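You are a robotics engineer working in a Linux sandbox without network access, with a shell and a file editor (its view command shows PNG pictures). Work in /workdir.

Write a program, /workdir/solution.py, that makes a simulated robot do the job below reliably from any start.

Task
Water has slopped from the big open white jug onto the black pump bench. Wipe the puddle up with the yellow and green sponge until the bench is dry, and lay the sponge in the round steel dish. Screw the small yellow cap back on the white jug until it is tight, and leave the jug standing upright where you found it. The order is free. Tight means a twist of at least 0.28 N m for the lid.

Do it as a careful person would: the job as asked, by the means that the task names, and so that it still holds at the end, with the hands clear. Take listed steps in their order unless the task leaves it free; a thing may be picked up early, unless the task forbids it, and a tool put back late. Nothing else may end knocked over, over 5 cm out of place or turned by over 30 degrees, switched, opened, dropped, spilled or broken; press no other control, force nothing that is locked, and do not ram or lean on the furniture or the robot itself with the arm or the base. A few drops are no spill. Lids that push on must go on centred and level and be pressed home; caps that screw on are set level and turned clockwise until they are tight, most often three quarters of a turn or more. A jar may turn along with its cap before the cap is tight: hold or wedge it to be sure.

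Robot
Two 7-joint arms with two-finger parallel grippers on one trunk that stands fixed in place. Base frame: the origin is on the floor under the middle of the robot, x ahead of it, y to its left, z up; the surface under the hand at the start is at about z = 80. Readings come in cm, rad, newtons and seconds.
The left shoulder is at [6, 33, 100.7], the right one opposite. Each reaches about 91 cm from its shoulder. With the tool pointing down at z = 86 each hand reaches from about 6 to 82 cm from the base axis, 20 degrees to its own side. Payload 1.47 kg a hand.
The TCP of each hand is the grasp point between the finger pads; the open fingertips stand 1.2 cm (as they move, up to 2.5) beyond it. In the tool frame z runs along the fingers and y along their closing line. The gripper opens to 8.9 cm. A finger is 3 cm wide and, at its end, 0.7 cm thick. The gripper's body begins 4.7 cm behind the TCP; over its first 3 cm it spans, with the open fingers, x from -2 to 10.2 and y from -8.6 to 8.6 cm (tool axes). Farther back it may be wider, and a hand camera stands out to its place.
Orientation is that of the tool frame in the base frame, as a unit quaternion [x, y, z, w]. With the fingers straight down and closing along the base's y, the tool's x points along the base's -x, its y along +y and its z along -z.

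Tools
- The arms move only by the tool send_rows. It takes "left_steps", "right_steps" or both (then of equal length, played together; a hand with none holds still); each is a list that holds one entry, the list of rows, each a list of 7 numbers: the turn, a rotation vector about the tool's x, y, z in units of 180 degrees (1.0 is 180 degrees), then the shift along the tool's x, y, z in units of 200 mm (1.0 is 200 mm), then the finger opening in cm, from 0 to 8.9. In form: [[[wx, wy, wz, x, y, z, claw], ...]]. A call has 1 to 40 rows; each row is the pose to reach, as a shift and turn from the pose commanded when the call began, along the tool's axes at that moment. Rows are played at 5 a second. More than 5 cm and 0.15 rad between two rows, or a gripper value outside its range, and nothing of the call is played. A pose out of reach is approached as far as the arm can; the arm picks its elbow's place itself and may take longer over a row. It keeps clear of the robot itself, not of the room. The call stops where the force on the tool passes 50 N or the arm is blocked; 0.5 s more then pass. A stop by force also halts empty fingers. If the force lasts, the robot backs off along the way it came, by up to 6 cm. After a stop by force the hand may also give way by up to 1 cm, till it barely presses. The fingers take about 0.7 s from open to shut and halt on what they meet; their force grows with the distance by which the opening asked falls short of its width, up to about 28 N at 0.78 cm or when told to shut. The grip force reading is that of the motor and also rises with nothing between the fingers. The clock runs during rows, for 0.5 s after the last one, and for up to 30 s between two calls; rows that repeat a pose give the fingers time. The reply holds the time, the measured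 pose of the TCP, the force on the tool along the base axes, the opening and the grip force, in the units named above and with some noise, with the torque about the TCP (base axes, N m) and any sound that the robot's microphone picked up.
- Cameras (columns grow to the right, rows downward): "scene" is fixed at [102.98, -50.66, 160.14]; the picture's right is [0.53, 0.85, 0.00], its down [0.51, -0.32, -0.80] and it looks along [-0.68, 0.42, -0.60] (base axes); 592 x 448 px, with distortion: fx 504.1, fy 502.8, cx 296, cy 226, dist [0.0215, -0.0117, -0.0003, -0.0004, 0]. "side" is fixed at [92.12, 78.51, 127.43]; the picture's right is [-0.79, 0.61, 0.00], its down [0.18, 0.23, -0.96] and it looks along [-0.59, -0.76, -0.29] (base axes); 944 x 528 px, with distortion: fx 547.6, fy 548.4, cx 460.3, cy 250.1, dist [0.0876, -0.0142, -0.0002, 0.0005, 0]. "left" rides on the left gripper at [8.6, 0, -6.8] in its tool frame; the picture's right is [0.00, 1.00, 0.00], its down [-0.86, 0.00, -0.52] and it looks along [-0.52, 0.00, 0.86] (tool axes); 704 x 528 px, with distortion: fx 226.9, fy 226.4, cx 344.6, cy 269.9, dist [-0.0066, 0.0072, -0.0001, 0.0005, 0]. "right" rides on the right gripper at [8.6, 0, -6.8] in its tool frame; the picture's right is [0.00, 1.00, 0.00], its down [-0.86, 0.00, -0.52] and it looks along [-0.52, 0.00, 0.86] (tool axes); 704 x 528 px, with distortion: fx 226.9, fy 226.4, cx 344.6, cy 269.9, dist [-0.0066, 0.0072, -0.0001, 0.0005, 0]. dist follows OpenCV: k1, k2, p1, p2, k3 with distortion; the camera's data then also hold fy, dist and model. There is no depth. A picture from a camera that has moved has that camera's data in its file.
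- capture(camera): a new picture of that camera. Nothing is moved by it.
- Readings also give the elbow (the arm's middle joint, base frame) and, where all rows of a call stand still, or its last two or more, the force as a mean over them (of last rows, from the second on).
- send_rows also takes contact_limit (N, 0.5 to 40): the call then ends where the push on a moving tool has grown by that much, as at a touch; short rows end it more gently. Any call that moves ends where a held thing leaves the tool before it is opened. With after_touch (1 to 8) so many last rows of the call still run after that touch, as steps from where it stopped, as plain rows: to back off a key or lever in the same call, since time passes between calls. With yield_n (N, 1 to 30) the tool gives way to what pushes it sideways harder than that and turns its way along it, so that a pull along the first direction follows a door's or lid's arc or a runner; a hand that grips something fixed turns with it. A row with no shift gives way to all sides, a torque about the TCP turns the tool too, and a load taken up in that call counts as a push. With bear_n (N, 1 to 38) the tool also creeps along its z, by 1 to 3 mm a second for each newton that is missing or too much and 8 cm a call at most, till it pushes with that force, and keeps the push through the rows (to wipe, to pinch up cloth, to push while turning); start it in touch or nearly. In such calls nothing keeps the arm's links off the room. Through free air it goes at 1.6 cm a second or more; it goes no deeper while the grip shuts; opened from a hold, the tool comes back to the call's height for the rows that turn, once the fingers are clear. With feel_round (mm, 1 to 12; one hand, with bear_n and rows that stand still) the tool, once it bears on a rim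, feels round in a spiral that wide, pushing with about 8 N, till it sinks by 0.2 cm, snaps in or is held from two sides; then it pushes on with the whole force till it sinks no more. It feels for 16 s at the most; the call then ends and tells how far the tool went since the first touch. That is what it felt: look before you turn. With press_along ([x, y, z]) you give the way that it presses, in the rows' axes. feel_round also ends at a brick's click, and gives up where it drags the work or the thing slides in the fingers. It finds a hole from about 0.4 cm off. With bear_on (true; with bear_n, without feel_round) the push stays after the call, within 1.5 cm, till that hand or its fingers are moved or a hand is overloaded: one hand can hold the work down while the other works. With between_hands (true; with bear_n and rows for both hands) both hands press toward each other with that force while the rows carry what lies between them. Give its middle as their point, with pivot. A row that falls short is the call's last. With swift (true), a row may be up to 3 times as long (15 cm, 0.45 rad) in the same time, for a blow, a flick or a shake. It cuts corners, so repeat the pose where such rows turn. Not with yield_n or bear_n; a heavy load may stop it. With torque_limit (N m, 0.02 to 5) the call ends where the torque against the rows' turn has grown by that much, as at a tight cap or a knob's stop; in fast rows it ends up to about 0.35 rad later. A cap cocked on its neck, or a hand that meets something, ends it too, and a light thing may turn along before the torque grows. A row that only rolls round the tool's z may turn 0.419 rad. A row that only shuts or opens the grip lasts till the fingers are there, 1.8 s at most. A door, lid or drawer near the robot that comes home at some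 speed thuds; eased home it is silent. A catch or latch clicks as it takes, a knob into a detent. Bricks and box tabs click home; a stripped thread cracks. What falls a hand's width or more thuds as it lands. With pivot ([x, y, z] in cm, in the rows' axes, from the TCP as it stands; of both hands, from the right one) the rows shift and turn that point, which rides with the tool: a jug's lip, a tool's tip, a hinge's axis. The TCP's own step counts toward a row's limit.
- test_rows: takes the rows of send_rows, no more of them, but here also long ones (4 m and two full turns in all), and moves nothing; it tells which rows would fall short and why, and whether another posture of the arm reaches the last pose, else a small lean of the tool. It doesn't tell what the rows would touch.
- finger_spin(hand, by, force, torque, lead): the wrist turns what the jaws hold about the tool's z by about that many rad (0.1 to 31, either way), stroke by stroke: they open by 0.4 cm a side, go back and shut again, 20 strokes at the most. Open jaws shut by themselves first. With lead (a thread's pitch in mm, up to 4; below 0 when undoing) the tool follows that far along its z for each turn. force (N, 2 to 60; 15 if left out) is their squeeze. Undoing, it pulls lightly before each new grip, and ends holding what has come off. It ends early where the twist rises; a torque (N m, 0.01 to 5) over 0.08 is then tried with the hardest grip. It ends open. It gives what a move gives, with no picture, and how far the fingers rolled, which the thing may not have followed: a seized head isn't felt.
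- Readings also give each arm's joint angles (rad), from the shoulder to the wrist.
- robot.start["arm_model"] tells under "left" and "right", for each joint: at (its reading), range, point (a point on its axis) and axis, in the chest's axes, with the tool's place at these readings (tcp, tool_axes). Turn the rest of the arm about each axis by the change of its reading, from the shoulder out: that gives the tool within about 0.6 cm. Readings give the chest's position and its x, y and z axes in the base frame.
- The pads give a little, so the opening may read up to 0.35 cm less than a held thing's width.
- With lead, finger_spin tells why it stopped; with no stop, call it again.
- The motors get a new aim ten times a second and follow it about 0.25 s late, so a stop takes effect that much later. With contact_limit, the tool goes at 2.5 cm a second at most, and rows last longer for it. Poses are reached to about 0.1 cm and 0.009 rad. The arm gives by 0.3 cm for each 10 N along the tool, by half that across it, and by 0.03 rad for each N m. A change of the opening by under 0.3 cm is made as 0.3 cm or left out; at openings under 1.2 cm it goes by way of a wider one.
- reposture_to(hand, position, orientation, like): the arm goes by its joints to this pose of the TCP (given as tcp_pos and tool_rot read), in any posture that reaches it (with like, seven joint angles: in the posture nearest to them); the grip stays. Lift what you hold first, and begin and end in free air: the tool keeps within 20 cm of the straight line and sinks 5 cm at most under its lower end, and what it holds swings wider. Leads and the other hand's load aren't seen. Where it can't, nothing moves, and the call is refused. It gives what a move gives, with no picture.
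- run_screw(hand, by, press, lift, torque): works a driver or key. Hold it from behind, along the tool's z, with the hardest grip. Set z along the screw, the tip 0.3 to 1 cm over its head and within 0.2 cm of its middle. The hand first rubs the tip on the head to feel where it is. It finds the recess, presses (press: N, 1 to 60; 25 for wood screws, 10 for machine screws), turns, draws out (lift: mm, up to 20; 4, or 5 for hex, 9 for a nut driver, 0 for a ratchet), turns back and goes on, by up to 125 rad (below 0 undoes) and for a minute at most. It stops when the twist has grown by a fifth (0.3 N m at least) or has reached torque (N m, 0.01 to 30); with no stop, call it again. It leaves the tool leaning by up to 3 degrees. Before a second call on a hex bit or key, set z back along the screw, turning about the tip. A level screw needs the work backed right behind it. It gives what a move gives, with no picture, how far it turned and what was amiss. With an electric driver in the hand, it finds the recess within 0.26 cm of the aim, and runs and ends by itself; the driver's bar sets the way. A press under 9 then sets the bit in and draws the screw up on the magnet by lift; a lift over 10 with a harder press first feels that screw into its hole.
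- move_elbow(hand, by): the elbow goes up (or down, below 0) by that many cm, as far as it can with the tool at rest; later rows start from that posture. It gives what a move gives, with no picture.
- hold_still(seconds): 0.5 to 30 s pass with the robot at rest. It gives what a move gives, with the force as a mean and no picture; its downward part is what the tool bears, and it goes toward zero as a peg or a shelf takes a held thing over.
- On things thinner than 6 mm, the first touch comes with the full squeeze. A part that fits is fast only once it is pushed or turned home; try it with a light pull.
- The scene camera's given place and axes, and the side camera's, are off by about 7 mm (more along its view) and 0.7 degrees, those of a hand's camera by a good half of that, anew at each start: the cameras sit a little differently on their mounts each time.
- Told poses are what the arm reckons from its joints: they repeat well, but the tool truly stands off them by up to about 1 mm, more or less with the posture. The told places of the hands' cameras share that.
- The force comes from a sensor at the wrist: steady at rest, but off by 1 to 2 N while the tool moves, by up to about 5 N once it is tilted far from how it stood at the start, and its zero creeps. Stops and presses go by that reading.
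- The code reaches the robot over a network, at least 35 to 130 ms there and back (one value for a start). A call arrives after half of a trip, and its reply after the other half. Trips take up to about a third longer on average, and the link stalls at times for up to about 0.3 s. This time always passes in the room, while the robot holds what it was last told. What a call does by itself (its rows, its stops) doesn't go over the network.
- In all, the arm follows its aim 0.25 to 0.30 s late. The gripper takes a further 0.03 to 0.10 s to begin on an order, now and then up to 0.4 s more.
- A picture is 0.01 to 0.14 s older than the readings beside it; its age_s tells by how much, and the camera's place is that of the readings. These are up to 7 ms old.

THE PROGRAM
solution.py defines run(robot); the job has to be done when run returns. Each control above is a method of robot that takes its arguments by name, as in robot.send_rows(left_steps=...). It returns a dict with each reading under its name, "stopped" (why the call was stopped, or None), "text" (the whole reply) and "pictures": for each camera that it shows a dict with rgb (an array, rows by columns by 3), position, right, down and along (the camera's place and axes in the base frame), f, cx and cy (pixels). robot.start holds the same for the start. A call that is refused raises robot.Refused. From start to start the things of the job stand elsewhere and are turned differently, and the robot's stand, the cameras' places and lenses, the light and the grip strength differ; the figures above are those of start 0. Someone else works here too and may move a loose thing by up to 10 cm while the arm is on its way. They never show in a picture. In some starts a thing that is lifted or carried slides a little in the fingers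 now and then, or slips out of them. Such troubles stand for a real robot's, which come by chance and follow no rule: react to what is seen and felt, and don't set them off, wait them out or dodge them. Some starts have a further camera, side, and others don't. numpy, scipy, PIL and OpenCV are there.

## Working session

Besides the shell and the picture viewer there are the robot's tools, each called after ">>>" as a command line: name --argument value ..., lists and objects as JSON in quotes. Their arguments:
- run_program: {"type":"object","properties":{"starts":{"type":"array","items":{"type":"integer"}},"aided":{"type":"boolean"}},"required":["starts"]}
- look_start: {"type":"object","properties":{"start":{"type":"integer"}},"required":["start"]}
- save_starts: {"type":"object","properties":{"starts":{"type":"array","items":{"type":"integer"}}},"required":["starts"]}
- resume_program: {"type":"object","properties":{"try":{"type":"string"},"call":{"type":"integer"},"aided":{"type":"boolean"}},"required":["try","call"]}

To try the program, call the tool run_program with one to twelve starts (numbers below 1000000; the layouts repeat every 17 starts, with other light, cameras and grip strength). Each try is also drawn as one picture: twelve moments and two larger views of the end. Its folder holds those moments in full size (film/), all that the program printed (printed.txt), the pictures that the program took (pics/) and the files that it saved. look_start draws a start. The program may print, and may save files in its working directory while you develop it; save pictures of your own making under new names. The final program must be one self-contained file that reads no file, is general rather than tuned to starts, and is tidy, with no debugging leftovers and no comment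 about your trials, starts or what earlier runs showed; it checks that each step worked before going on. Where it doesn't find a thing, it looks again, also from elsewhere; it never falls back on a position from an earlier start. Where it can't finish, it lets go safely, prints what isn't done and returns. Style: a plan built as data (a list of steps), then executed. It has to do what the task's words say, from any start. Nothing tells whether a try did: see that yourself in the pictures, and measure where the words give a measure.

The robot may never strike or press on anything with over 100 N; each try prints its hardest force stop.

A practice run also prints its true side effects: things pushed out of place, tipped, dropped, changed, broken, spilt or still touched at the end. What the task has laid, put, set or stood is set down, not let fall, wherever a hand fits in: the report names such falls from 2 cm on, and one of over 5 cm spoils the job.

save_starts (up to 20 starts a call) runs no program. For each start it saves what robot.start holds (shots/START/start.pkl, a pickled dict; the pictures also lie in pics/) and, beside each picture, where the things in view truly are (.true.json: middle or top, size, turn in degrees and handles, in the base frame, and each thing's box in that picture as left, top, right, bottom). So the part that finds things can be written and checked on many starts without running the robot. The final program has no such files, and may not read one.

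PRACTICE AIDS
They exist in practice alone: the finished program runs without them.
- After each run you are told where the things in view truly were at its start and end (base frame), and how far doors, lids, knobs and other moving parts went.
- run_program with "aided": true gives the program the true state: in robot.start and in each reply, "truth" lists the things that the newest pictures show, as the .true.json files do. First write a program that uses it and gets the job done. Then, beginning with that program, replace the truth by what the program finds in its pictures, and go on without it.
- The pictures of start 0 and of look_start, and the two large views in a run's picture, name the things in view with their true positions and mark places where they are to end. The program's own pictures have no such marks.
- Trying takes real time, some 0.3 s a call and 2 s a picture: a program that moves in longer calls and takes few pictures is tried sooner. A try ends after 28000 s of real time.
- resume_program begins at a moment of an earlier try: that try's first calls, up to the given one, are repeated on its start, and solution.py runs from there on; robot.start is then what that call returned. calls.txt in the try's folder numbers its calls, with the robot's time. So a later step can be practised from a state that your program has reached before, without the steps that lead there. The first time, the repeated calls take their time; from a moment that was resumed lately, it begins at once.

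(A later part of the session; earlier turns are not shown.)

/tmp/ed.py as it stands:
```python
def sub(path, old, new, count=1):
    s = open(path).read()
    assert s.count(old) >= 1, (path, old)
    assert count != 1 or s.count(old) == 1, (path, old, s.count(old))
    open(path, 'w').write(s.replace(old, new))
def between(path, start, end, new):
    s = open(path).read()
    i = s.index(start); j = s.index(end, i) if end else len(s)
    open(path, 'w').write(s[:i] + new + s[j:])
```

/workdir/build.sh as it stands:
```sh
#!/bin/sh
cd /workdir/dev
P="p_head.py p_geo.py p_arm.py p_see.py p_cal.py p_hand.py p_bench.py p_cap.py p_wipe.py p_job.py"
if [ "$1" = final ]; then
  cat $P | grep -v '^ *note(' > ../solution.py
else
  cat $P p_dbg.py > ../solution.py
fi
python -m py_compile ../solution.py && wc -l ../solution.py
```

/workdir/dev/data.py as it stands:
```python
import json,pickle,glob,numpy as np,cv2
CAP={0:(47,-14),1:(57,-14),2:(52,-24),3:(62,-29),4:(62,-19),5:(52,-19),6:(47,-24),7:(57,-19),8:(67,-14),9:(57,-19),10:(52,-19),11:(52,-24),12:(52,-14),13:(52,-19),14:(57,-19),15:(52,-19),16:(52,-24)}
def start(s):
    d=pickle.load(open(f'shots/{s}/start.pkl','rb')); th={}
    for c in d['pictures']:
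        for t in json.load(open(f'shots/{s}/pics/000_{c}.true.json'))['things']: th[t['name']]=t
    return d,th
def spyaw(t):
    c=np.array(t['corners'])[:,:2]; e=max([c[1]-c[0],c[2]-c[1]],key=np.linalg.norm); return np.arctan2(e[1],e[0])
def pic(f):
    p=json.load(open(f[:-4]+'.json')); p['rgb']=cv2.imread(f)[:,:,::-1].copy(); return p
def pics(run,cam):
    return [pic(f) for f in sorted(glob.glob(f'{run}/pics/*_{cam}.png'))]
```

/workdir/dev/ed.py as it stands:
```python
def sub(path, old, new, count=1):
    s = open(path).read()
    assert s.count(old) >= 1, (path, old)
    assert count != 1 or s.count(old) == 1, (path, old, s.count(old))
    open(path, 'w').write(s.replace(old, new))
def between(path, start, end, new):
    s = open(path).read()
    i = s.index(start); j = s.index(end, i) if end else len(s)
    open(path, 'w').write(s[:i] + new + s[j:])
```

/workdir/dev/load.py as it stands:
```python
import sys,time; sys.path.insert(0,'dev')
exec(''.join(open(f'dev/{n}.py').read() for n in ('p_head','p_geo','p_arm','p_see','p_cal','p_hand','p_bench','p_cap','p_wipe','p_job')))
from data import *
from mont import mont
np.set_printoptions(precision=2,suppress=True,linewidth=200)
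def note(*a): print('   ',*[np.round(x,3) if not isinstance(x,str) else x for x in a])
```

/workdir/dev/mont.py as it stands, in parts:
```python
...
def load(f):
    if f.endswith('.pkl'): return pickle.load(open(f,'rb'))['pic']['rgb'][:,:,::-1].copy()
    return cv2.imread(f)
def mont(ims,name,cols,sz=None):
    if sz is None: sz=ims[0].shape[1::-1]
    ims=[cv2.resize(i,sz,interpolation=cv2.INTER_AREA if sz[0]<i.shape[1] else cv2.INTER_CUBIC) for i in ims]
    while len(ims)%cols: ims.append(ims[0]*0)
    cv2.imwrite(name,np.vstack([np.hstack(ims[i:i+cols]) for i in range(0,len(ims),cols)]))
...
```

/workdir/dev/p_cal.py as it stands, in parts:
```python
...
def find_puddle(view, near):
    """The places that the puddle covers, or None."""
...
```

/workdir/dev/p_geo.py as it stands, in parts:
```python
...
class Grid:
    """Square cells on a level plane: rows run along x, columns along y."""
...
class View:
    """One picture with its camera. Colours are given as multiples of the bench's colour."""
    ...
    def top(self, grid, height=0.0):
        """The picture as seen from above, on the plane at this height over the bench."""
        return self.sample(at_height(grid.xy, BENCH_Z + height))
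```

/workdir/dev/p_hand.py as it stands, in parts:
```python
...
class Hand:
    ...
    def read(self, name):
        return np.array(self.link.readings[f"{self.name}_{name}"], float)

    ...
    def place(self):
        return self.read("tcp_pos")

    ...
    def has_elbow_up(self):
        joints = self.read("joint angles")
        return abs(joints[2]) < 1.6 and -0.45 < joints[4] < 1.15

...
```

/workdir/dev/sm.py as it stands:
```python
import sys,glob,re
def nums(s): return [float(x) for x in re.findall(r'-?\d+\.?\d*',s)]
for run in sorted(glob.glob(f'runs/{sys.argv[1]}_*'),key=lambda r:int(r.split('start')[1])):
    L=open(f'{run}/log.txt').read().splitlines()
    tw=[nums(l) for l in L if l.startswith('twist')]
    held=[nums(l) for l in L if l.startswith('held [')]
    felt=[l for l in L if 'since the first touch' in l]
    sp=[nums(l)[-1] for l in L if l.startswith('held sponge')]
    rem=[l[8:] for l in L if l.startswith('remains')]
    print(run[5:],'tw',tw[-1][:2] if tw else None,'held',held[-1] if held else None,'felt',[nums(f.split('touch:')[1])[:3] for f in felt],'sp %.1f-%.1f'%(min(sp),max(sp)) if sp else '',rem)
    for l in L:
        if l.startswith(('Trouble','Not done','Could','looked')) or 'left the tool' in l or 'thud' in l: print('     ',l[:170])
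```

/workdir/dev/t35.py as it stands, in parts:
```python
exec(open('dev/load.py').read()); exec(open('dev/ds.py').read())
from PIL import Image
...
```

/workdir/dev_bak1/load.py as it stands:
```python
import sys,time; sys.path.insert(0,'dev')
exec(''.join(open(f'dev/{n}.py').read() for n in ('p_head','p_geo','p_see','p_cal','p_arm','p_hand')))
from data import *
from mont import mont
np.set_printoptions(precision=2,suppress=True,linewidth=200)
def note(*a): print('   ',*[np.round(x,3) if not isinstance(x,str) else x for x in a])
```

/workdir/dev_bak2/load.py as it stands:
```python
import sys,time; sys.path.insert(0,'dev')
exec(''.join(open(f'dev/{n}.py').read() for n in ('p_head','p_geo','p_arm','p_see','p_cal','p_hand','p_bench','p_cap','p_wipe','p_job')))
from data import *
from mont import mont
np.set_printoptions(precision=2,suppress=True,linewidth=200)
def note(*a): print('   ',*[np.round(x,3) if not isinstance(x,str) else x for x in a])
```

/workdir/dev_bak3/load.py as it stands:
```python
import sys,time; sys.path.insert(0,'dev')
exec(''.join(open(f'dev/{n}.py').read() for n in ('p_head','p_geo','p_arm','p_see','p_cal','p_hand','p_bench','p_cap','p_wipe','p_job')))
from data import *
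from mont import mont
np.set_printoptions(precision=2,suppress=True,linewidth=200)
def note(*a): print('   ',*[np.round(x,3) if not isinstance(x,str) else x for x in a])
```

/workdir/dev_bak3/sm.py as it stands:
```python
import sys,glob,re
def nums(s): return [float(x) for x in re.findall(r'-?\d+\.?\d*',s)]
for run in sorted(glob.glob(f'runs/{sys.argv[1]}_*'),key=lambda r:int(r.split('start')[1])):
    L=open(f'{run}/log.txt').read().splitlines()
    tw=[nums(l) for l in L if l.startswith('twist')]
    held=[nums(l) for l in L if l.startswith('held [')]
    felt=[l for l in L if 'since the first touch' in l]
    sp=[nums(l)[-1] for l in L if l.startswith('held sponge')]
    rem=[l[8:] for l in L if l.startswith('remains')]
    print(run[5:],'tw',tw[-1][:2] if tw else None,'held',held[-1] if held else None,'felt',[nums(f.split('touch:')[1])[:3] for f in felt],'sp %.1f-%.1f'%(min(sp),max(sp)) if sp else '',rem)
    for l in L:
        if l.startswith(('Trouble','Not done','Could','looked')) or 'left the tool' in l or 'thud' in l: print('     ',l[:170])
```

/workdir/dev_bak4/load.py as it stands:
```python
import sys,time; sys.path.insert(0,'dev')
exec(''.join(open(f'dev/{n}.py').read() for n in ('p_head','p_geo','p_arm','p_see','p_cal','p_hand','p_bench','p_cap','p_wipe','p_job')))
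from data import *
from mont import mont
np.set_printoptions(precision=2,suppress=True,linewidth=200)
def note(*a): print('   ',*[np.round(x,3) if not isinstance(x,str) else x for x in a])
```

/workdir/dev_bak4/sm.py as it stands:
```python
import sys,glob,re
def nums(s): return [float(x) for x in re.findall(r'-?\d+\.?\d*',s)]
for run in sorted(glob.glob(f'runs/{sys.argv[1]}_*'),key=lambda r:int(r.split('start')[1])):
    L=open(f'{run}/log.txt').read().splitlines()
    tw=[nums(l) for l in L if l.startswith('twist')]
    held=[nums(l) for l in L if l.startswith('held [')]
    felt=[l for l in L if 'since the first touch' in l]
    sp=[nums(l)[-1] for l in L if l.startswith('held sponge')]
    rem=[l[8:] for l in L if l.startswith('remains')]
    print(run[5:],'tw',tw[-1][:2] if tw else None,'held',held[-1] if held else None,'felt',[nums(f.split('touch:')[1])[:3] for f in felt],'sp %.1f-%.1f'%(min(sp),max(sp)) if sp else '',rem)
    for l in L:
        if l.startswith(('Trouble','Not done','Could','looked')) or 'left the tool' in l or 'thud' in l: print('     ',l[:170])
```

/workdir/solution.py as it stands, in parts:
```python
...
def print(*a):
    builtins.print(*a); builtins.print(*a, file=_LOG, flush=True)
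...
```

>>> run_program --starts '[62,63,64,65,66,67,68,69,70,71,72,73]' --aided true

```text
start 62: the program ran to its end; ended at 142 s after 90 calls; force stops 0; side effects: none; picture: runs/027_start62/film.png
truly, at the start (base frame, cm): sponge middle [40.2, -22.9, 81.6]; steel parts dish middle [44.2, 19.2, 82.1], turned 73.0 degrees; water jug middle [47.4, -56.5, 93.4], turned 14.0 degrees; test valve lever middle [61.6, -3.5, 84.5], turned to 0.0 degrees (shut 0.0, open 90.0); dust cap second cam lever middle [59.9, 9.8, 81.8], turned to -0.0 degrees (shut 0.0, open 125.0); gauge coupler middle [63.2, -6.0, 82.7], turned -177.0 degrees; gauge coupler first cam lever middle [61.0, -10.9, 81.8], turned to 0.0 degrees (shut 0.0, open 125.0)
truly, at the end (base frame, cm): sponge middle [44.2, 19.3, 83.0]; steel parts dish middle [44.2, 19.2, 82.1], turned 73.0 degrees; water jug middle [47.4, -56.4, 93.4], turned 14.0 degrees; lid middle [47.4, -56.4, 106.1], turned 162.0 degrees
truly, parts that move: test valve lever turns from 0 (shut) to 90 (open) degrees: 0 at the start, 0 to 0 on the way, 0 at the end; dust cap second cam lever turns from 0 (shut) to 125 (open) degrees: -0 at the start, -0 to -0 on the way, -0 at the end; gauge coupler first cam lever turns from 0 (shut) to 125 (open) degrees: 0 at the start, 0 to 0 on the way, 0 at the end; gauge coupler second cam lever turns from 0 (shut) to 125 (open) degrees: 0 at the start, 0 to 0 on the way, 0 at the end; dust cap first cam lever turns from 0 (shut) to 125 (open) degrees: -0 at the start, -0 to -0 on the way, -0 at the end; strainer hose clamp screw turns from 0 (shut) to 720 (open) degrees: 630 at the start, 630 to 630 on the way, 630 at the end; gauge needle turns from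 0 (shut) to 270 (open) degrees: 0 at the start, 0 to 0 on the way, 0 at the end; spare clamp screw turns from 0 (shut) to 720 (open) degrees: 0 at the start, 0 to 0 on the way, 0 at the end
The jug is capped, the bench is dry and the sponge lies in the dish.

start 63: the program ran to its end; ended at 160 s after 91 calls; force stops 0; side effects: none; picture: runs/027_start63/film.png
truly, at the start (base frame, cm): sponge middle [39.2, -17.7, 81.6]; steel parts dish middle [42.9, 38.7, 82.1], turned -167.0 degrees; water jug middle [49.9, -42.7, 93.4], turned 104.0 degrees
truly, at the end (base frame, cm): sponge middle [43.0, 38.8, 83.0]; steel parts dish middle [42.9, 38.7, 82.1], turned -167.0 degrees; water jug middle [50.0, -42.6, 93.4], turned 104.0 degrees; lid middle [50.0, -42.6, 106.1], turned 177.0 degrees
truly, parts that move: gauge coupler first cam lever turns from 0 (shut) to 125 (open) degrees: 0 at the start, 0 to 0 on the way, 0 at the end; gauge coupler second cam lever turns from 0 (shut) to 125 (open) degrees: 0 at the start, 0 to 0 on the way, 0 at the end; test valve lever turns from 0 (shut) to 90 (open) degrees: 0 at the start, 0 to 0 on the way, 0 at the end; spare clamp screw turns from 0 (shut) to 720 (open) degrees: 0 at the start, 0 to 0 on the way, 0 at the end; spare clamp screw turns from 0 (shut) to 720 (open) degrees: 0 at the start, 0 to 0 on the way, 0 at the end; dust cap second cam lever turns from 0 (shut) to 125 (open) degrees: -0 at the start, -0 to -0 on the way, -0 at the end; dust cap first cam lever turns from 0 (shut) to 125 (open) degrees: -0 at the start, -0 to -0 on the way, -0 at the end; gauge needle turns from 0 (shut) to 270 (open) degrees: 0 at the start, 0 to 0 on the way, 0 at the end
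The jug is capped, the bench is dry and the sponge lies in the dish.

start 64: the program ran to its end; ended at 159 s after 92 calls; force stops 0; side effects: none; picture: runs/027_start64/film.png
truly, at the start (base frame, cm): sponge middle [42.6, -7.2, 81.6]; steel parts dish middle [48.0, 26.1, 82.1], turned 61.0 degrees; water jug middle [44.7, -35.2, 93.4], turned -154.0 degrees
truly, at the end (base frame, cm): sponge middle [48.4, 26.1, 83.0]; steel parts dish middle [48.0, 26.1, 82.1], turned 61.0 degrees; water jug middle [44.7, -35.2, 93.4], turned -154.0 degrees; lid middle [44.7, -35.2, 106.1], turned -174.0 degrees
truly, parts that move: pump outlet clamp screw turns from 0 (shut) to 720 (open) degrees: 630 at the start, 630 to 630 on the way, 630 at the end; gauge coupler first cam lever turns from 0 (shut) to 125 (open) degrees: 0 at the start, 0 to 0 on the way, 0 at the end; gauge coupler second cam lever turns from 0 (shut) to 125 (open) degrees: 0 at the start, 0 to 0 on the way, 0 at the end; test valve lever turns from 0 (shut) to 90 (open) degrees: 0 at the start, 0 to 0 on the way, 0 at the end; spare clamp screw turns from 0 (shut) to 720 (open) degrees: 0 at the start, 0 to 0 on the way, 0 at the end; dust cap second cam lever turns from 0 (shut) to 125 (open) degrees: -0 at the start, -0 to -0 on the way, -0 at the end; dust cap first cam lever turns from 0 (shut) to 125 (open) degrees: -0 at the start, -0 to -0 on the way, -0 at the end; gauge needle turns from 0 (shut) to 270 (open) degrees: 0 at the start, 0 to 0 on the way, 0 at the end
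The jug is capped, the bench is dry and the sponge lies in the dish.

start 65: the program ran to its end; ended at 158 s after 91 calls; force stops 0; side effects: none; picture: runs/027_start65/film.png
truly, at the start (base frame, cm): sponge middle [44.5, -16.3, 81.6]; steel parts dish middle [51.1, 52.8, 82.1], turned 101.0 degrees; water jug middle [48.6, -43.4, 93.4], turned 39.0 degrees
truly, at the end (base frame, cm): sponge middle [51.1, 52.7, 83.0]; steel parts dish middle [51.1, 52.8, 82.1], turned 101.0 degrees; water jug middle [48.7, -43.3, 93.4], turned 38.0 degrees; lid middle [48.7, -43.3, 106.1], turned 171.0 degrees
truly, parts that move: pump outlet clamp screw turns from 0 (shut) to 720 (open) degrees: 630 at the start, 630 to 630 on the way, 630 at the end; gauge coupler first cam lever turns from 0 (shut) to 125 (open) degrees: 0 at the start, 0 to 0 on the way, 0 at the end; gauge coupler second cam lever turns from 0 (shut) to 125 (open) degrees: 0 at the start, 0 to 0 on the way, 0 at the end; test valve lever turns from 0 (shut) to 90 (open) degrees: 0 at the start, 0 to 0 on the way, 0 at the end; dust cap second cam lever turns from 0 (shut) to 125 (open) degrees: -0 at the start, -0 to -0 on the way, -0 at the end; dust cap first cam lever turns from 0 (shut) to 125 (open) degrees: -0 at the start, -0 to -0 on the way, -0 at the end; gauge needle turns from 0 (shut) to 270 (open) degrees: 0 at the start, 0 to 0 on the way, 0 at the end; spare clamp screw turns from 0 (shut) to 720 (open) degrees: 0 at the start, 0 to 0 on the way, 0 at the end
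The jug is capped, the bench is dry and the sponge lies in the dish.

start 66: the program ran to its end; ended at 156 s after 89 calls; force stops 0; side effects: none; picture: runs/027_start66/film.png
truly, at the start (base frame, cm): sponge middle [52.9, -6.3, 81.6]; steel parts dish middle [53.5, 42.2, 82.1], turned -83.0 degrees; water jug middle [41.4, -53.2, 93.4], turned -92.0 degrees; test valve lever middle [61.6, 1.5, 84.5], turned to 0.0 degrees (shut 0.0, open 90.0); gauge coupler middle [63.2, -1.0, 82.7], turned -177.0 degrees; dust cap second cam lever middle [59.9, 14.8, 81.8], turned to -0.0 degrees (shut 0.0, open 125.0); gauge coupler first cam lever middle [61.0, -5.9, 81.8], turned to 0.0 degrees (shut 0.0, open 125.0)
truly, at the end (base frame, cm): sponge middle [53.6, 42.3, 83.0]; steel parts dish middle [53.5, 42.2, 82.1], turned -83.0 degrees; water jug middle [41.5, -53.1, 93.4], turned -94.0 degrees; lid middle [41.5, -53.1, 106.1], turned 163.0 degrees
truly, parts that move: test valve lever turns from 0 (shut) to 90 (open) degrees: 0 at the start, 0 to 0 on the way, 0 at the end; dust cap second cam lever turns from 0 (shut) to 125 (open) degrees: -0 at the start, -0 to -0 on the way, -0 at the end; gauge coupler first cam lever turns from 0 (shut) to 125 (open) degrees: 0 at the start, 0 to 0 on the way, 0 at the end; gauge coupler second cam lever turns from 0 (shut) to 125 (open) degrees: 0 at the start, 0 to 0 on the way, 0 at the end; dust cap first cam lever turns from 0 (shut) to 125 (open) degrees: -0 at the start, -0 to -0 on the way, -0 at the end; gauge needle turns from 0 (shut) to 270 (open) degrees: 0 at the start, 0 to 0 on the way, 0 at the end; spare clamp screw turns from 0 (shut) to 720 (open) degrees: 0 at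 the start, 0 to 0 on the way, 0 at the end; pump outlet clamp screw turns from 0 (shut) to 720 (open) degrees: 630 at the start, 630 to 630 on the way, 630 at the end
The jug is capped, the bench is dry and the sponge lies in the dish.

start 67: the program ran to its end; ended at 160 s after 92 calls; force stops 0; side effects: none; picture: runs/027_start67/film.png
truly, at the start (base frame, cm): sponge middle [37.2, -14.1, 81.6]; steel parts dish middle [48.8, 21.5, 82.1], turned 117.0 degrees; water jug middle [41.6, -38.8, 93.4], turned 101.0 degrees
truly, at the end (base frame, cm): sponge middle [48.8, 21.5, 83.0]; steel parts dish middle [48.8, 21.5, 82.1], turned 117.0 degrees; water jug middle [41.7, -38.7, 93.4], turned 100.0 degrees; lid middle [41.7, -38.7, 106.1], turned -171.0 degrees
truly, parts that move: gauge needle turns from 0 (shut) to 270 (open) degrees: 0 at the start, 0 to 0 on the way, 0 at the end; gauge coupler first cam lever turns from 0 (shut) to 125 (open) degrees: 0 at the start, 0 to 0 on the way, 0 at the end; pump outlet clamp screw turns from 0 (shut) to 720 (open) degrees: 630 at the start, 630 to 630 on the way, 630 at the end; gauge coupler second cam lever turns from 0 (shut) to 125 (open) degrees: 0 at the start, 0 to 0 on the way, 0 at the end; test valve lever turns from 0 (shut) to 90 (open) degrees: 0 at the start, 0 to 0 on the way, 0 at the end; spare clamp screw turns from 0 (shut) to 720 (open) degrees: 0 at the start, 0 to 0 on the way, 0 at the end; spare clamp screw turns from 0 (shut) to 720 (open) degrees: 0 at the start, 0 to 0 on the way, 0 at the end; dust cap second cam lever turns from 0 (shut) to 125 (open) degrees: -0 at the start, -0 to -0 on the way, -0 at the end
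The jug is capped, the bench is dry and the sponge lies in the dish.

start 68: the program ran to its end; ended at 186 s after 109 calls; force stops 0; side effects: none; picture: runs/027_start68/film.png
truly, at the start (base frame, cm): sponge middle [30.9, 7.8, 81.6]; steel parts dish middle [48.6, 39.5, 82.1], turned -147.0 degrees; water jug middle [49.3, -43.8, 93.4], turned 4.0 degrees; test valve lever middle [56.6, 6.5, 84.5], turned to 0.0 degrees (shut 0.0, open 90.0)
truly, at the end (base frame, cm): sponge middle [48.8, 39.6, 83.0]; steel parts dish middle [48.6, 39.5, 82.1], turned -147.0 degrees; water jug middle [49.3, -43.8, 93.4], turned 4.0 degrees; lid middle [49.3, -43.8, 106.1], turned 164.0 degrees
truly, parts that move: test valve lever turns from 0 (shut) to 90 (open) degrees: 0 at the start, 0 to 0 on the way, 0 at the end; gauge coupler first cam lever turns from 0 (shut) to 125 (open) degrees: 0 at the start, 0 to 0 on the way, 0 at the end; gauge coupler second cam lever turns from 0 (shut) to 125 (open) degrees: 0 at the start, 0 to 0 on the way, 0 at the end; dust cap second cam lever turns from 0 (shut) to 125 (open) degrees: -0 at the start, -0 to -0 on the way, -0 at the end; dust cap first cam lever turns from 0 (shut) to 125 (open) degrees: -0 at the start, -0 to -0 on the way, -0 at the end; strainer hose clamp screw turns from 0 (shut) to 720 (open) degrees: 630 at the start, 630 to 630 on the way, 630 at the end; gauge needle turns from 0 (shut) to 270 (open) degrees: 0 at the start, 0 to 0 on the way, 0 at the end; spare clamp screw turns from 0 (shut) to 720 (open) degrees: 0 at the start, 0 to 0 on the way, 0 at the end
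The fingers are empty: the right hand did not reach [ 49.4 -43.8 111.9]: stopped in row 11 (right hand): the held thing left the tool; the commanded pose is now the measured one.
Trouble while trying to set the cap on the neck: the cap is not on the neck.
The jug is capped, the bench is dry and the sponge lies in the dish.

start 69: the program ran to its end; ended at 152 s after 89 calls; force stops 0; side effects: none; picture: runs/027_start69/film.png
truly, at the start (base frame, cm): sponge middle [42.3, -4.6, 81.6]; steel parts dish middle [54.4, 29.1, 82.1], turned 110.0 degrees; water jug middle [47.0, -31.3, 93.4], turned -166.0 degrees
truly, at the end (base frame, cm): sponge middle [54.6, 29.5, 83.0]; steel parts dish middle [54.4, 29.1, 82.1], turned 110.0 degrees; water jug middle [47.1, -31.3, 93.4], turned -166.0 degrees; lid middle [47.1, -31.3, 106.1], turned -175.0 degrees
truly, parts that move: gauge coupler first cam lever turns from 0 (shut) to 125 (open) degrees: 0 at the start, 0 to 0 on the way, 0 at the end; pump outlet clamp screw turns from 0 (shut) to 720 (open) degrees: 630 at the start, 630 to 630 on the way, 630 at the end; gauge coupler second cam lever turns from 0 (shut) to 125 (open) degrees: 0 at the start, 0 to 0 on the way, 0 at the end; test valve lever turns from 0 (shut) to 90 (open) degrees: 0 at the start, 0 to 0 on the way, 0 at the end; spare clamp screw turns from 0 (shut) to 720 (open) degrees: 0 at the start, 0 to 0 on the way, 0 at the end; spare clamp screw turns from 0 (shut) to 720 (open) degrees: 0 at the start, 0 to 0 on the way, 0 at the end; dust cap second cam lever turns from 0 (shut) to 125 (open) degrees: -0 at the start, -0 to -0 on the way, -0 at the end; gauge needle turns from 0 (shut) to 270 (open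) degrees: 0 at the start, 0 to 0 on the way, 0 at the end
The jug is capped, the bench is dry and the sponge lies in the dish.

start 70: the program ran to its end; ended at 144 s after 89 calls; force stops 0; side effects: none; picture: runs/027_start70/film.png
truly, at the start (base frame, cm): sponge middle [43.0, -18.6, 81.6]; steel parts dish middle [53.1, 29.5, 82.1], turned -130.0 degrees; water jug middle [43.7, -45.7, 93.4], turned 52.0 degrees
truly, at the end (base frame, cm): sponge middle [53.3, 29.5, 83.0]; steel parts dish middle [53.1, 29.5, 82.1], turned -130.0 degrees; water jug middle [43.7, -45.7, 93.4], turned 52.0 degrees; lid middle [43.7, -45.7, 106.1], turned -174.0 degrees
truly, parts that move: pump outlet clamp screw turns from 0 (shut) to 720 (open) degrees: 630 at the start, 630 to 630 on the way, 630 at the end; gauge coupler first cam lever turns from 0 (shut) to 125 (open) degrees: 0 at the start, 0 to 0 on the way, 0 at the end; gauge coupler second cam lever turns from 0 (shut) to 125 (open) degrees: 0 at the start, 0 to 0 on the way, 0 at the end; test valve lever turns from 0 (shut) to 90 (open) degrees: 0 at the start, 0 to 0 on the way, 0 at the end; spare clamp screw turns from 0 (shut) to 720 (open) degrees: 0 at the start, 0 to 0 on the way, 0 at the end; dust cap second cam lever turns from 0 (shut) to 125 (open) degrees: -0 at the start, -0 to -0 on the way, -0 at the end; dust cap first cam lever turns from 0 (shut) to 125 (open) degrees: -0 at the start, -0 to -0 on the way, -0 at the end; gauge needle turns from 0 (shut) to 270 (open) degrees: 0 at the start, 0 to 0 on the way, 0 at the end
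The jug is capped, the bench is dry and the sponge lies in the dish.

start 71: the program ran to its end; ended at 156 s after 91 calls; force stops 0; side effects: none; picture: runs/027_start71/film.png
truly, at the start (base frame, cm): sponge middle [53.1, -15.5, 81.6]; steel parts dish middle [54.8, 43.7, 82.1], turned -81.0 degrees; water jug middle [51.3, -43.4, 93.4], turned -40.0 degrees
truly, at the end (base frame, cm): sponge middle [54.7, 43.7, 83.0]; steel parts dish middle [54.8, 43.7, 82.1], turned -81.0 degrees; water jug middle [51.3, -43.4, 93.4], turned -40.0 degrees; lid middle [51.3, -43.4, 106.1], turned -174.0 degrees
truly, parts that move: gauge coupler first cam lever turns from 0 (shut) to 125 (open) degrees: 0 at the start, 0 to 0 on the way, 0 at the end; pump outlet clamp screw turns from 0 (shut) to 720 (open) degrees: 630 at the start, 630 to 630 on the way, 630 at the end; gauge coupler second cam lever turns from 0 (shut) to 125 (open) degrees: 0 at the start, 0 to 0 on the way, 0 at the end; test valve lever turns from 0 (shut) to 90 (open) degrees: 0 at the start, 0 to 0 on the way, 0 at the end; spare clamp screw turns from 0 (shut) to 720 (open) degrees: 0 at the start, 0 to 0 on the way, 0 at the end; spare clamp screw turns from 0 (shut) to 720 (open) degrees: 0 at the start, 0 to 0 on the way, 0 at the end; dust cap second cam lever turns from 0 (shut) to 125 (open) degrees: -0 at the start, -0 to -0 on the way, -0 at the end; dust cap first cam lever turns from 0 (shut) to 125 (open) degrees: -0 at the start, -0 to -0 on the way, -0 at the end
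The jug is capped, the bench is dry and the sponge lies in the dish.

start 72: the program ran to its end; ended at 170 s after 95 calls; force stops 0; side effects: none; picture: runs/027_start72/film.png
truly, at the start (base frame, cm): sponge middle [53.3, -14.2, 81.6]; steel parts dish middle [55.4, 41.7, 82.1], turned 131.0 degrees; water jug middle [51.7, -30.0, 93.4], turned -10.0 degrees
truly, at the end (base frame, cm): sponge middle [55.2, 41.8, 83.0]; steel parts dish middle [55.4, 41.7, 82.1], turned 131.0 degrees; water jug middle [51.7, -30.0, 93.4], turned -10.0 degrees; lid middle [51.7, -30.0, 106.1], turned -169.0 degrees
truly, parts that move: gauge coupler first cam lever turns from 0 (shut) to 125 (open) degrees: 0 at the start, 0 to 0 on the way, 0 at the end; test valve lever turns from 0 (shut) to 90 (open) degrees: 0 at the start, 0 to 0 on the way, 0 at the end; gauge coupler second cam lever turns from 0 (shut) to 125 (open) degrees: 0 at the start, 0 to 0 on the way, 0 at the end; spare clamp screw turns from 0 (shut) to 720 (open) degrees: 0 at the start, 0 to 0 on the way, 0 at the end; pump outlet clamp screw turns from 0 (shut) to 720 (open) degrees: 630 at the start, 630 to 630 on the way, 630 at the end; dust cap second cam lever turns from 0 (shut) to 125 (open) degrees: -0 at the start, -0 to -0 on the way, -0 at the end; dust cap first cam lever turns from 0 (shut) to 125 (open) degrees: -0 at the start, -0 to -0 on the way, -0 at the end; gauge needle turns from 0 (shut) to 270 (open) degrees: 0 at the start, 0 to 0 on the way, 0 at the end
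The jug is capped, the bench is dry and the sponge lies in the dish.

start 73: the program ran to its end; ended at 153 s after 89 calls; force stops 0; side effects: none; picture: runs/027_start73/film.png
truly, at the start (base frame, cm): sponge middle [51.8, -8.2, 81.6]; steel parts dish middle [47.2, 36.3, 82.1], turned 143.0 degrees; water jug middle [45.0, -51.0, 93.4], turned 160.0 degrees
truly, at the end (base frame, cm): sponge middle [47.3, 36.6, 83.0]; steel parts dish middle [47.2, 36.3, 82.1], turned 143.0 degrees; water jug middle [45.0, -51.0, 93.4], turned 160.0 degrees; lid middle [45.0, -51.0, 106.1], turned 167.0 degrees
truly, parts that move: gauge coupler first cam lever turns from 0 (shut) to 125 (open) degrees: 0 at the start, 0 to 0 on the way, 0 at the end; gauge coupler second cam lever turns from 0 (shut) to 125 (open) degrees: 0 at the start, 0 to 0 on the way, 0 at the end; test valve lever turns from 0 (shut) to 90 (open) degrees: 0 at the start, 0 to 0 on the way, 0 at the end; spare clamp screw turns from 0 (shut) to 720 (open) degrees: 0 at the start, 0 to 0 on the way, 0 at the end; dust cap second cam lever turns from 0 (shut) to 125 (open) degrees: -0 at the start, -0 to -0 on the way, -0 at the end; dust cap first cam lever turns from 0 (shut) to 125 (open) degrees: -0 at the start, -0 to -0 on the way, -0 at the end; gauge needle turns from 0 (shut) to 270 (open) degrees: 0 at the start, 0 to 0 on the way, 0 at the end; spare clamp screw turns from 0 (shut) to 720 (open) degrees: 0 at the start, 0 to 0 on the way, 0 at the end
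The jug is capped, the bench is dry and the sponge lies in the dish.
```

```bash
cd /workdir && python dev/sm.py 027; grep -h posture runs/027_*/log.txt | cut -c1-120; grep -h '^jug' runs/027_*/log.txt; grep -h '^arc' runs/027_*/log.txt;  grep -h '^mouth' runs/027_*/log.txt | awk '{print $(NF-2),$(NF-1),$NF}' | tr '\n' ';'
```

```text
027_start62 tw [4.8, 0.41] held [0.004, 0.012, 0.096, 0.007, 0.093] felt [] sp 4.8-4.8 ['[0. 0. 0.]']
027_start63 tw [4.64, 0.47] held [-0.038, 0.079, 0.029, 0.008, 0.146] felt [] sp 4.6-4.7 ['[0. 0. 0.]']
027_start64 tw [4.64, 0.44] held [0.018, 0.023, -0.126, -0.01, 0.101] felt [] sp 4.7-4.8 ['[0. 0. 0.]']
027_start65 tw [4.64, 0.45] held [0.026, 0.034, -0.077, 0.009, 0.129] felt [] sp 4.5-4.6 ['[1.688 0.    0.   ]']
027_start66 tw [4.57, 0.42] held [0.026, 0.101, -0.025, -0.01, 0.146] felt [] sp 4.7-4.7 ['[0. 0. 0.]']
027_start67 tw [4.64, 0.41] held [-0.025, 0.001, 0.186, 0.016, 0.105] felt [[-0.06, -0.1, -1.57]] sp 4.6-4.7 ['[0. 0. 0.]']
027_start68 tw [4.57, 0.39] held [0.142, 0.065, -0.222, -0.06, 0.154] felt [] sp 4.8-4.8 ['[0. 0. 0.]']
        [16] t=34.1 stopped in row 11 (right hand): the held thing left the tool heard: thud
      The fingers are empty: the right hand did not reach [ 49.4 -43.8 111.9]: stopped in row 11 (right hand): the held thing left the tool; the commanded pose is now the measu
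      Trouble while trying to set the cap on the neck: the cap is not on the neck.
      looked for cap [ 50.  -32.8]
027_start69 tw [4.57, 0.45] held [0.208, -0.015, -0.086, -0.016, 0.127] felt [] sp 4.7-4.9 ['[0. 0. 0.]']
027_start70 tw [4.57, 0.41] held [0.128, 0.005, -0.131, -0.002, 0.077] felt [] sp 4.5-4.6 ['[0. 0. 0.]']
027_start71 tw [4.64, 0.43] held [0.1, 0.036, -0.096, -0.007, 0.139] felt [] sp 4.6-4.7 ['[0. 0. 0.]']
027_start72 tw [4.64, 0.46] held [0.016, 0.001, 0.015, -0.002, 0.11] felt [] sp 4.5-4.8 ['[0.09 0.   0.  ]']
027_start73 tw [4.64, 0.41] held [0.009, 0.005, 0.028, 0.018, 0.144] felt [] sp 4.7-4.8 ['[0. 0. 0.]']
posture [-0.929  0.021  1.143  1.833 -0.024  1.297 -1.524] [ 11.49 -32.39 129.9 ]
posture [ 0.808  0.775  0.389  0.867 -0.269  1.538 -2.566] [ 21.1   14.29 118.32]
posture [ 0.637  0.059 -0.26   1.766  0.016  1.319 -1.552] [ 12.31 -30.01 129.59]
posture [ 0.918  0.499  0.103  1.164 -0.045  1.48  -2.655] [ 16.9   17.91 123.89]
posture [ 0.326 -0.021  0.052  1.861 -0.152  1.307 -1.501] [ 10.32 -31.29 130.08]
posture [ 0.689  0.201  0.166  1.592 -0.035  1.351 -2.628] [ 13.91  25.4  128.39]
posture [ 0.695  0.173 -0.471  1.648  0.077  1.344 -1.703] [ 14.92 -28.7  128.81]
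posture [ 0.806  0.574  0.18   1.056 -0.098  1.524 -2.527] [ 19.31  17.71 122.5 ]
posture [ 0.469 -0.007 -0.166  1.848 -0.009  1.3   -1.613] [ 10.8  -31.5  129.99]
posture [ 0.529  0.503  0.25   1.173 -0.122  1.482 -2.555] [ 21.4   22.5  123.92]
posture [ 0.101  0.024  0.154  1.796 -0.141  1.384 -1.112] [ 11.8  -31.62 129.91]
posture [ 0.871  0.333  0.141  1.412 -0.047  1.407 -2.655] [ 14.8  21.4 126.7]
posture [ 0.398 -0.072  0.03   1.913  0.002  1.302 -1.489] [  8.79 -31.6  130.3 ]
posture [-0.056 -0.091  0.269  1.951 -0.374  1.379 -1.274] [  8.5  -31.69 130.3 ]
posture [ 0.81  -0.405 -0.024  2.232 -0.007  1.311 -2.698] [  1.5  37.9 129.7]
posture [ 0.41   0.229  0.026  1.553 -0.161  1.374 -1.454] [ 16.7  -28.21 128.11]
posture [ 0.759  0.143  0.044  1.663 -0.005  1.33  -2.686] [ 12.6   26.41 128.99]
posture [-0.37  -0.052  0.543  1.888  0.028  1.307 -1.583] [  9.71 -31.5  130.23]
posture [ 0.923  0.668  0.082  0.897 -0.051  1.583 -2.681] [ 19.1   15.   120.41]
posture [ 0.279  0.326 -0.182  1.421 -0.093  1.421 -1.454] [ 20.   -29.99 126.8 ]
posture [ 0.794  0.829  0.014  0.853 -0.009  1.454 -2.684] [ 23.6   14.99 116.63]
posture [ 0.276  0.511  0.202  1.161 -0.456  1.663 -1.108] [ 23.8  -26.92 123.69]
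repostured [ 0.056  0.094  0.208  1.194 -0.021  1.85  -1.318] [ 13.79 -31.51 129.42] 25.9
posture [ 0.265  0.504  0.215  1.171 -0.459  1.658 -1.103] [ 23.69 -27.01 123.9 ]
posture [ 1.087  0.846 -0.67   0.859  0.485  1.552  1.47 ] [ 20.38  12.69 116.99]
posture [ 0.469  0.017 -0.176  1.817  0.002  1.309 -1.63 ] [ 11.5  -31.19 129.88]
posture [ 0.735  0.511 -0.016  1.145  0.005  1.484 -2.594] [ 20.09  20.4  123.7 ]
jug [ 47.396 -56.42 ] 9.167
jug [ 49.999 -42.674] 100.841
jug [ 44.692 -35.176] 27.502
jug [ 48.678 -43.452] 41.253
jug [ 41.537 -53.211] 75.63
jug [ 41.65  -38.785] 114.592
jug [ 49.382 -43.81 ] 6.875
jug [ 47.057 -31.267] 16.043
jug [ 43.794 -45.663] 41.253
jug [ 51.39  -43.503] 148.969
jug [ 51.714 -29.983] 4.584
jug [ 45.016 -51.052] 165.012
arc [-0.067  0.134] 0.01 0.067
arc [-0.015 -0.016] 0.02 0.058
arc [-0.026 -0.027] 0.02 0.084
arc [-0.059  0.005] 0.014 0.059
arc [-0.044 -0.006] 0.02 0.054
arc [-0.039  0.03 ] 0.016 0.074
arc [-0.042 -0.054] 0.017 0.067
arc [-0.103  0.056] 0.02 0.084
arc [-0.056 -0.034] 0.021 0.07
arc [-0.052 -0.055] 0.023 0.076
arc [ 0.006 -0.113] 0.015 0.085
arc [-0.027  0.024] 0.015 0.06
1.0 2.075 0.986;1.0 2.101 0.958;1.0 2.083 0.917;1.0 2.099 1.0;0.949 1.962 0.75;1.0 1.961 0.833;1.0 1.999 0.819;1.0 1.978 0.806;0.968 1.967 0.903;1.0 1.978 0.931;1.0 1.995 0.833;1.0 1.988 0.931;1.0 2.114 0.806;1.0 2.061 0.944;1.0 2.057 0.986;1.0 2.063 0.875;1.0 2.173 0.875;1.0 2.141 0.861;1.0 2.171 0.861;0.95 2.141 0.764;1.0 2.063 0.764;1.0 2.074 0.819;1.0 2.054 0.917;1.0 2.01 1.0;1.0 2.017 0.986;0.926 1.981 0.917;1.0 1.993 0.917;1.0 2.007 0.903;1.0 2.095 0.806;1.0 2.062 0.861;1.0 2.069 0.958;1.0 2.008 0.931;1.0 1.985 1.0;1.0 2.015 0.958;1.0 1.996 0.958;1.0 2.0 0.764;1.0 1.967 0.806;1.0 1.971 0.833;1.0 1.973 0.903;0.917 1.97 0.764;1.0 1.98 0.819;1.0 1.983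 0.847;
```

```bash
cd /workdir && cat > dev/dry.py <<'EOF'
exec(open('dev/load.py').read())
def note(*a): pass
import re,os
runs=sorted(glob.glob(f'runs/{sys.argv[1]}_*'),key=lambda r:int(r.split('start')[1]))
ims=[]
for run in runs:
    P=pics(run,'left')
    # the close look at the puddle, and the look after wiping
    V=[View(p,True) for p in P]
    before=None
    for k,v in enumerate(V[1:],1):
        if abs(v.place[2]-(98+6.8))<0.6:
            near=v.place[:2]+[6,0]; pd=find_puddle(v,near)
            if pd is not None: before=k; c=pd.mean(0); break
    after=[k for k,v in enumerate(V) if k>before and abs(v.place[2]-(96+6.8))<1.5 and np.linalg.norm(v.place[:2]-c)<4][-1]
    row=[]
    for k in (before,after):
        rgb,seen=V[k].top(Grid(c,9,0.1)); im=(np.clip(rgb/3.2,0,1)**0.8*255*seen[...,None]).astype(np.uint8)[::-1,::-1,::-1].copy(); row.append(im)
    im=np.hstack(row); cv2.putText(im,run.split('_')[1],(3,14),0,0.5,(0,255,255),1); ims.append(im)
mont(ims,'/tmp/dry.png',4)
EOF
python dev/dry.py 027
```

```text
(no output)
```

View /tmp/dry.png

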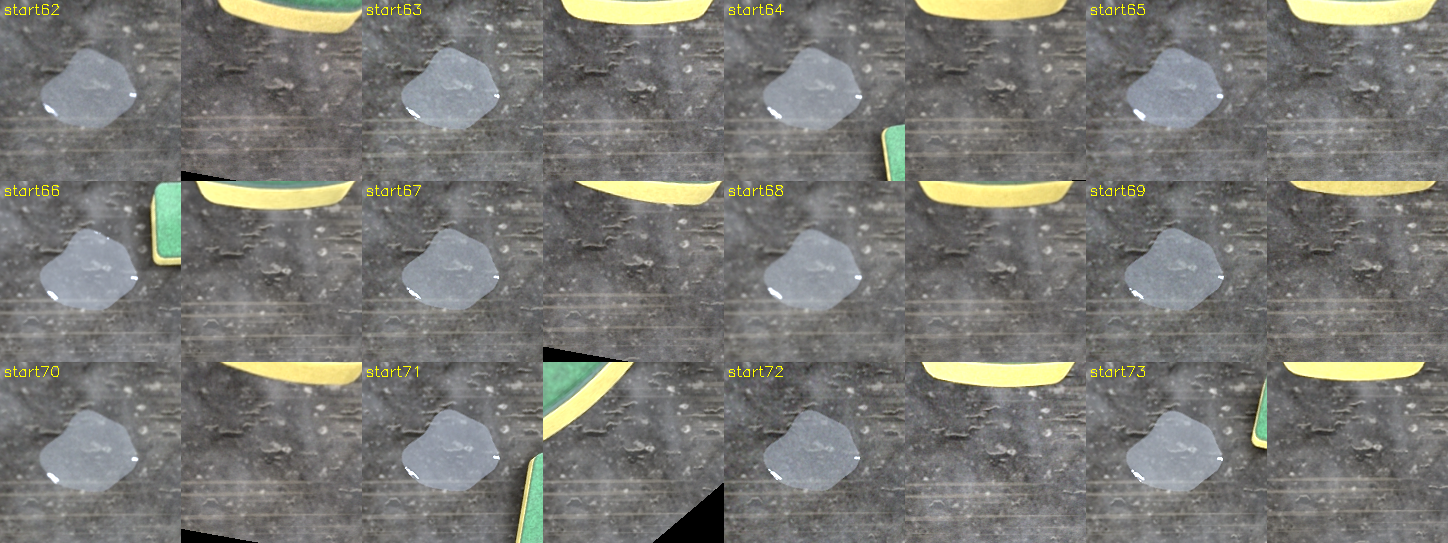

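```bash
cd /workdir && python - <<'EOF'
import sys; sys.path.insert(0,'dev')
from ed import sub
sub('dev/p_hand.py','-0.45 < joints[4] < 1.15','-0.7 < joints[4] < 1.15')
EOF
./build.sh final && cp solution.py dev/final_v1.py && grep -n 'note(\|open(\|truth' solution.py; python -c "print([(s,s%17) for s in range(1003,1015)])"
```

```text
1431 ../solution.py
[(1003, 0), (1004, 1), (1005, 2), (1006, 3), (1007, 4), (1008, 5), (1009, 6), (1010, 7), (1011, 8), (1012, 9), (1013, 10), (1014, 11)]
```

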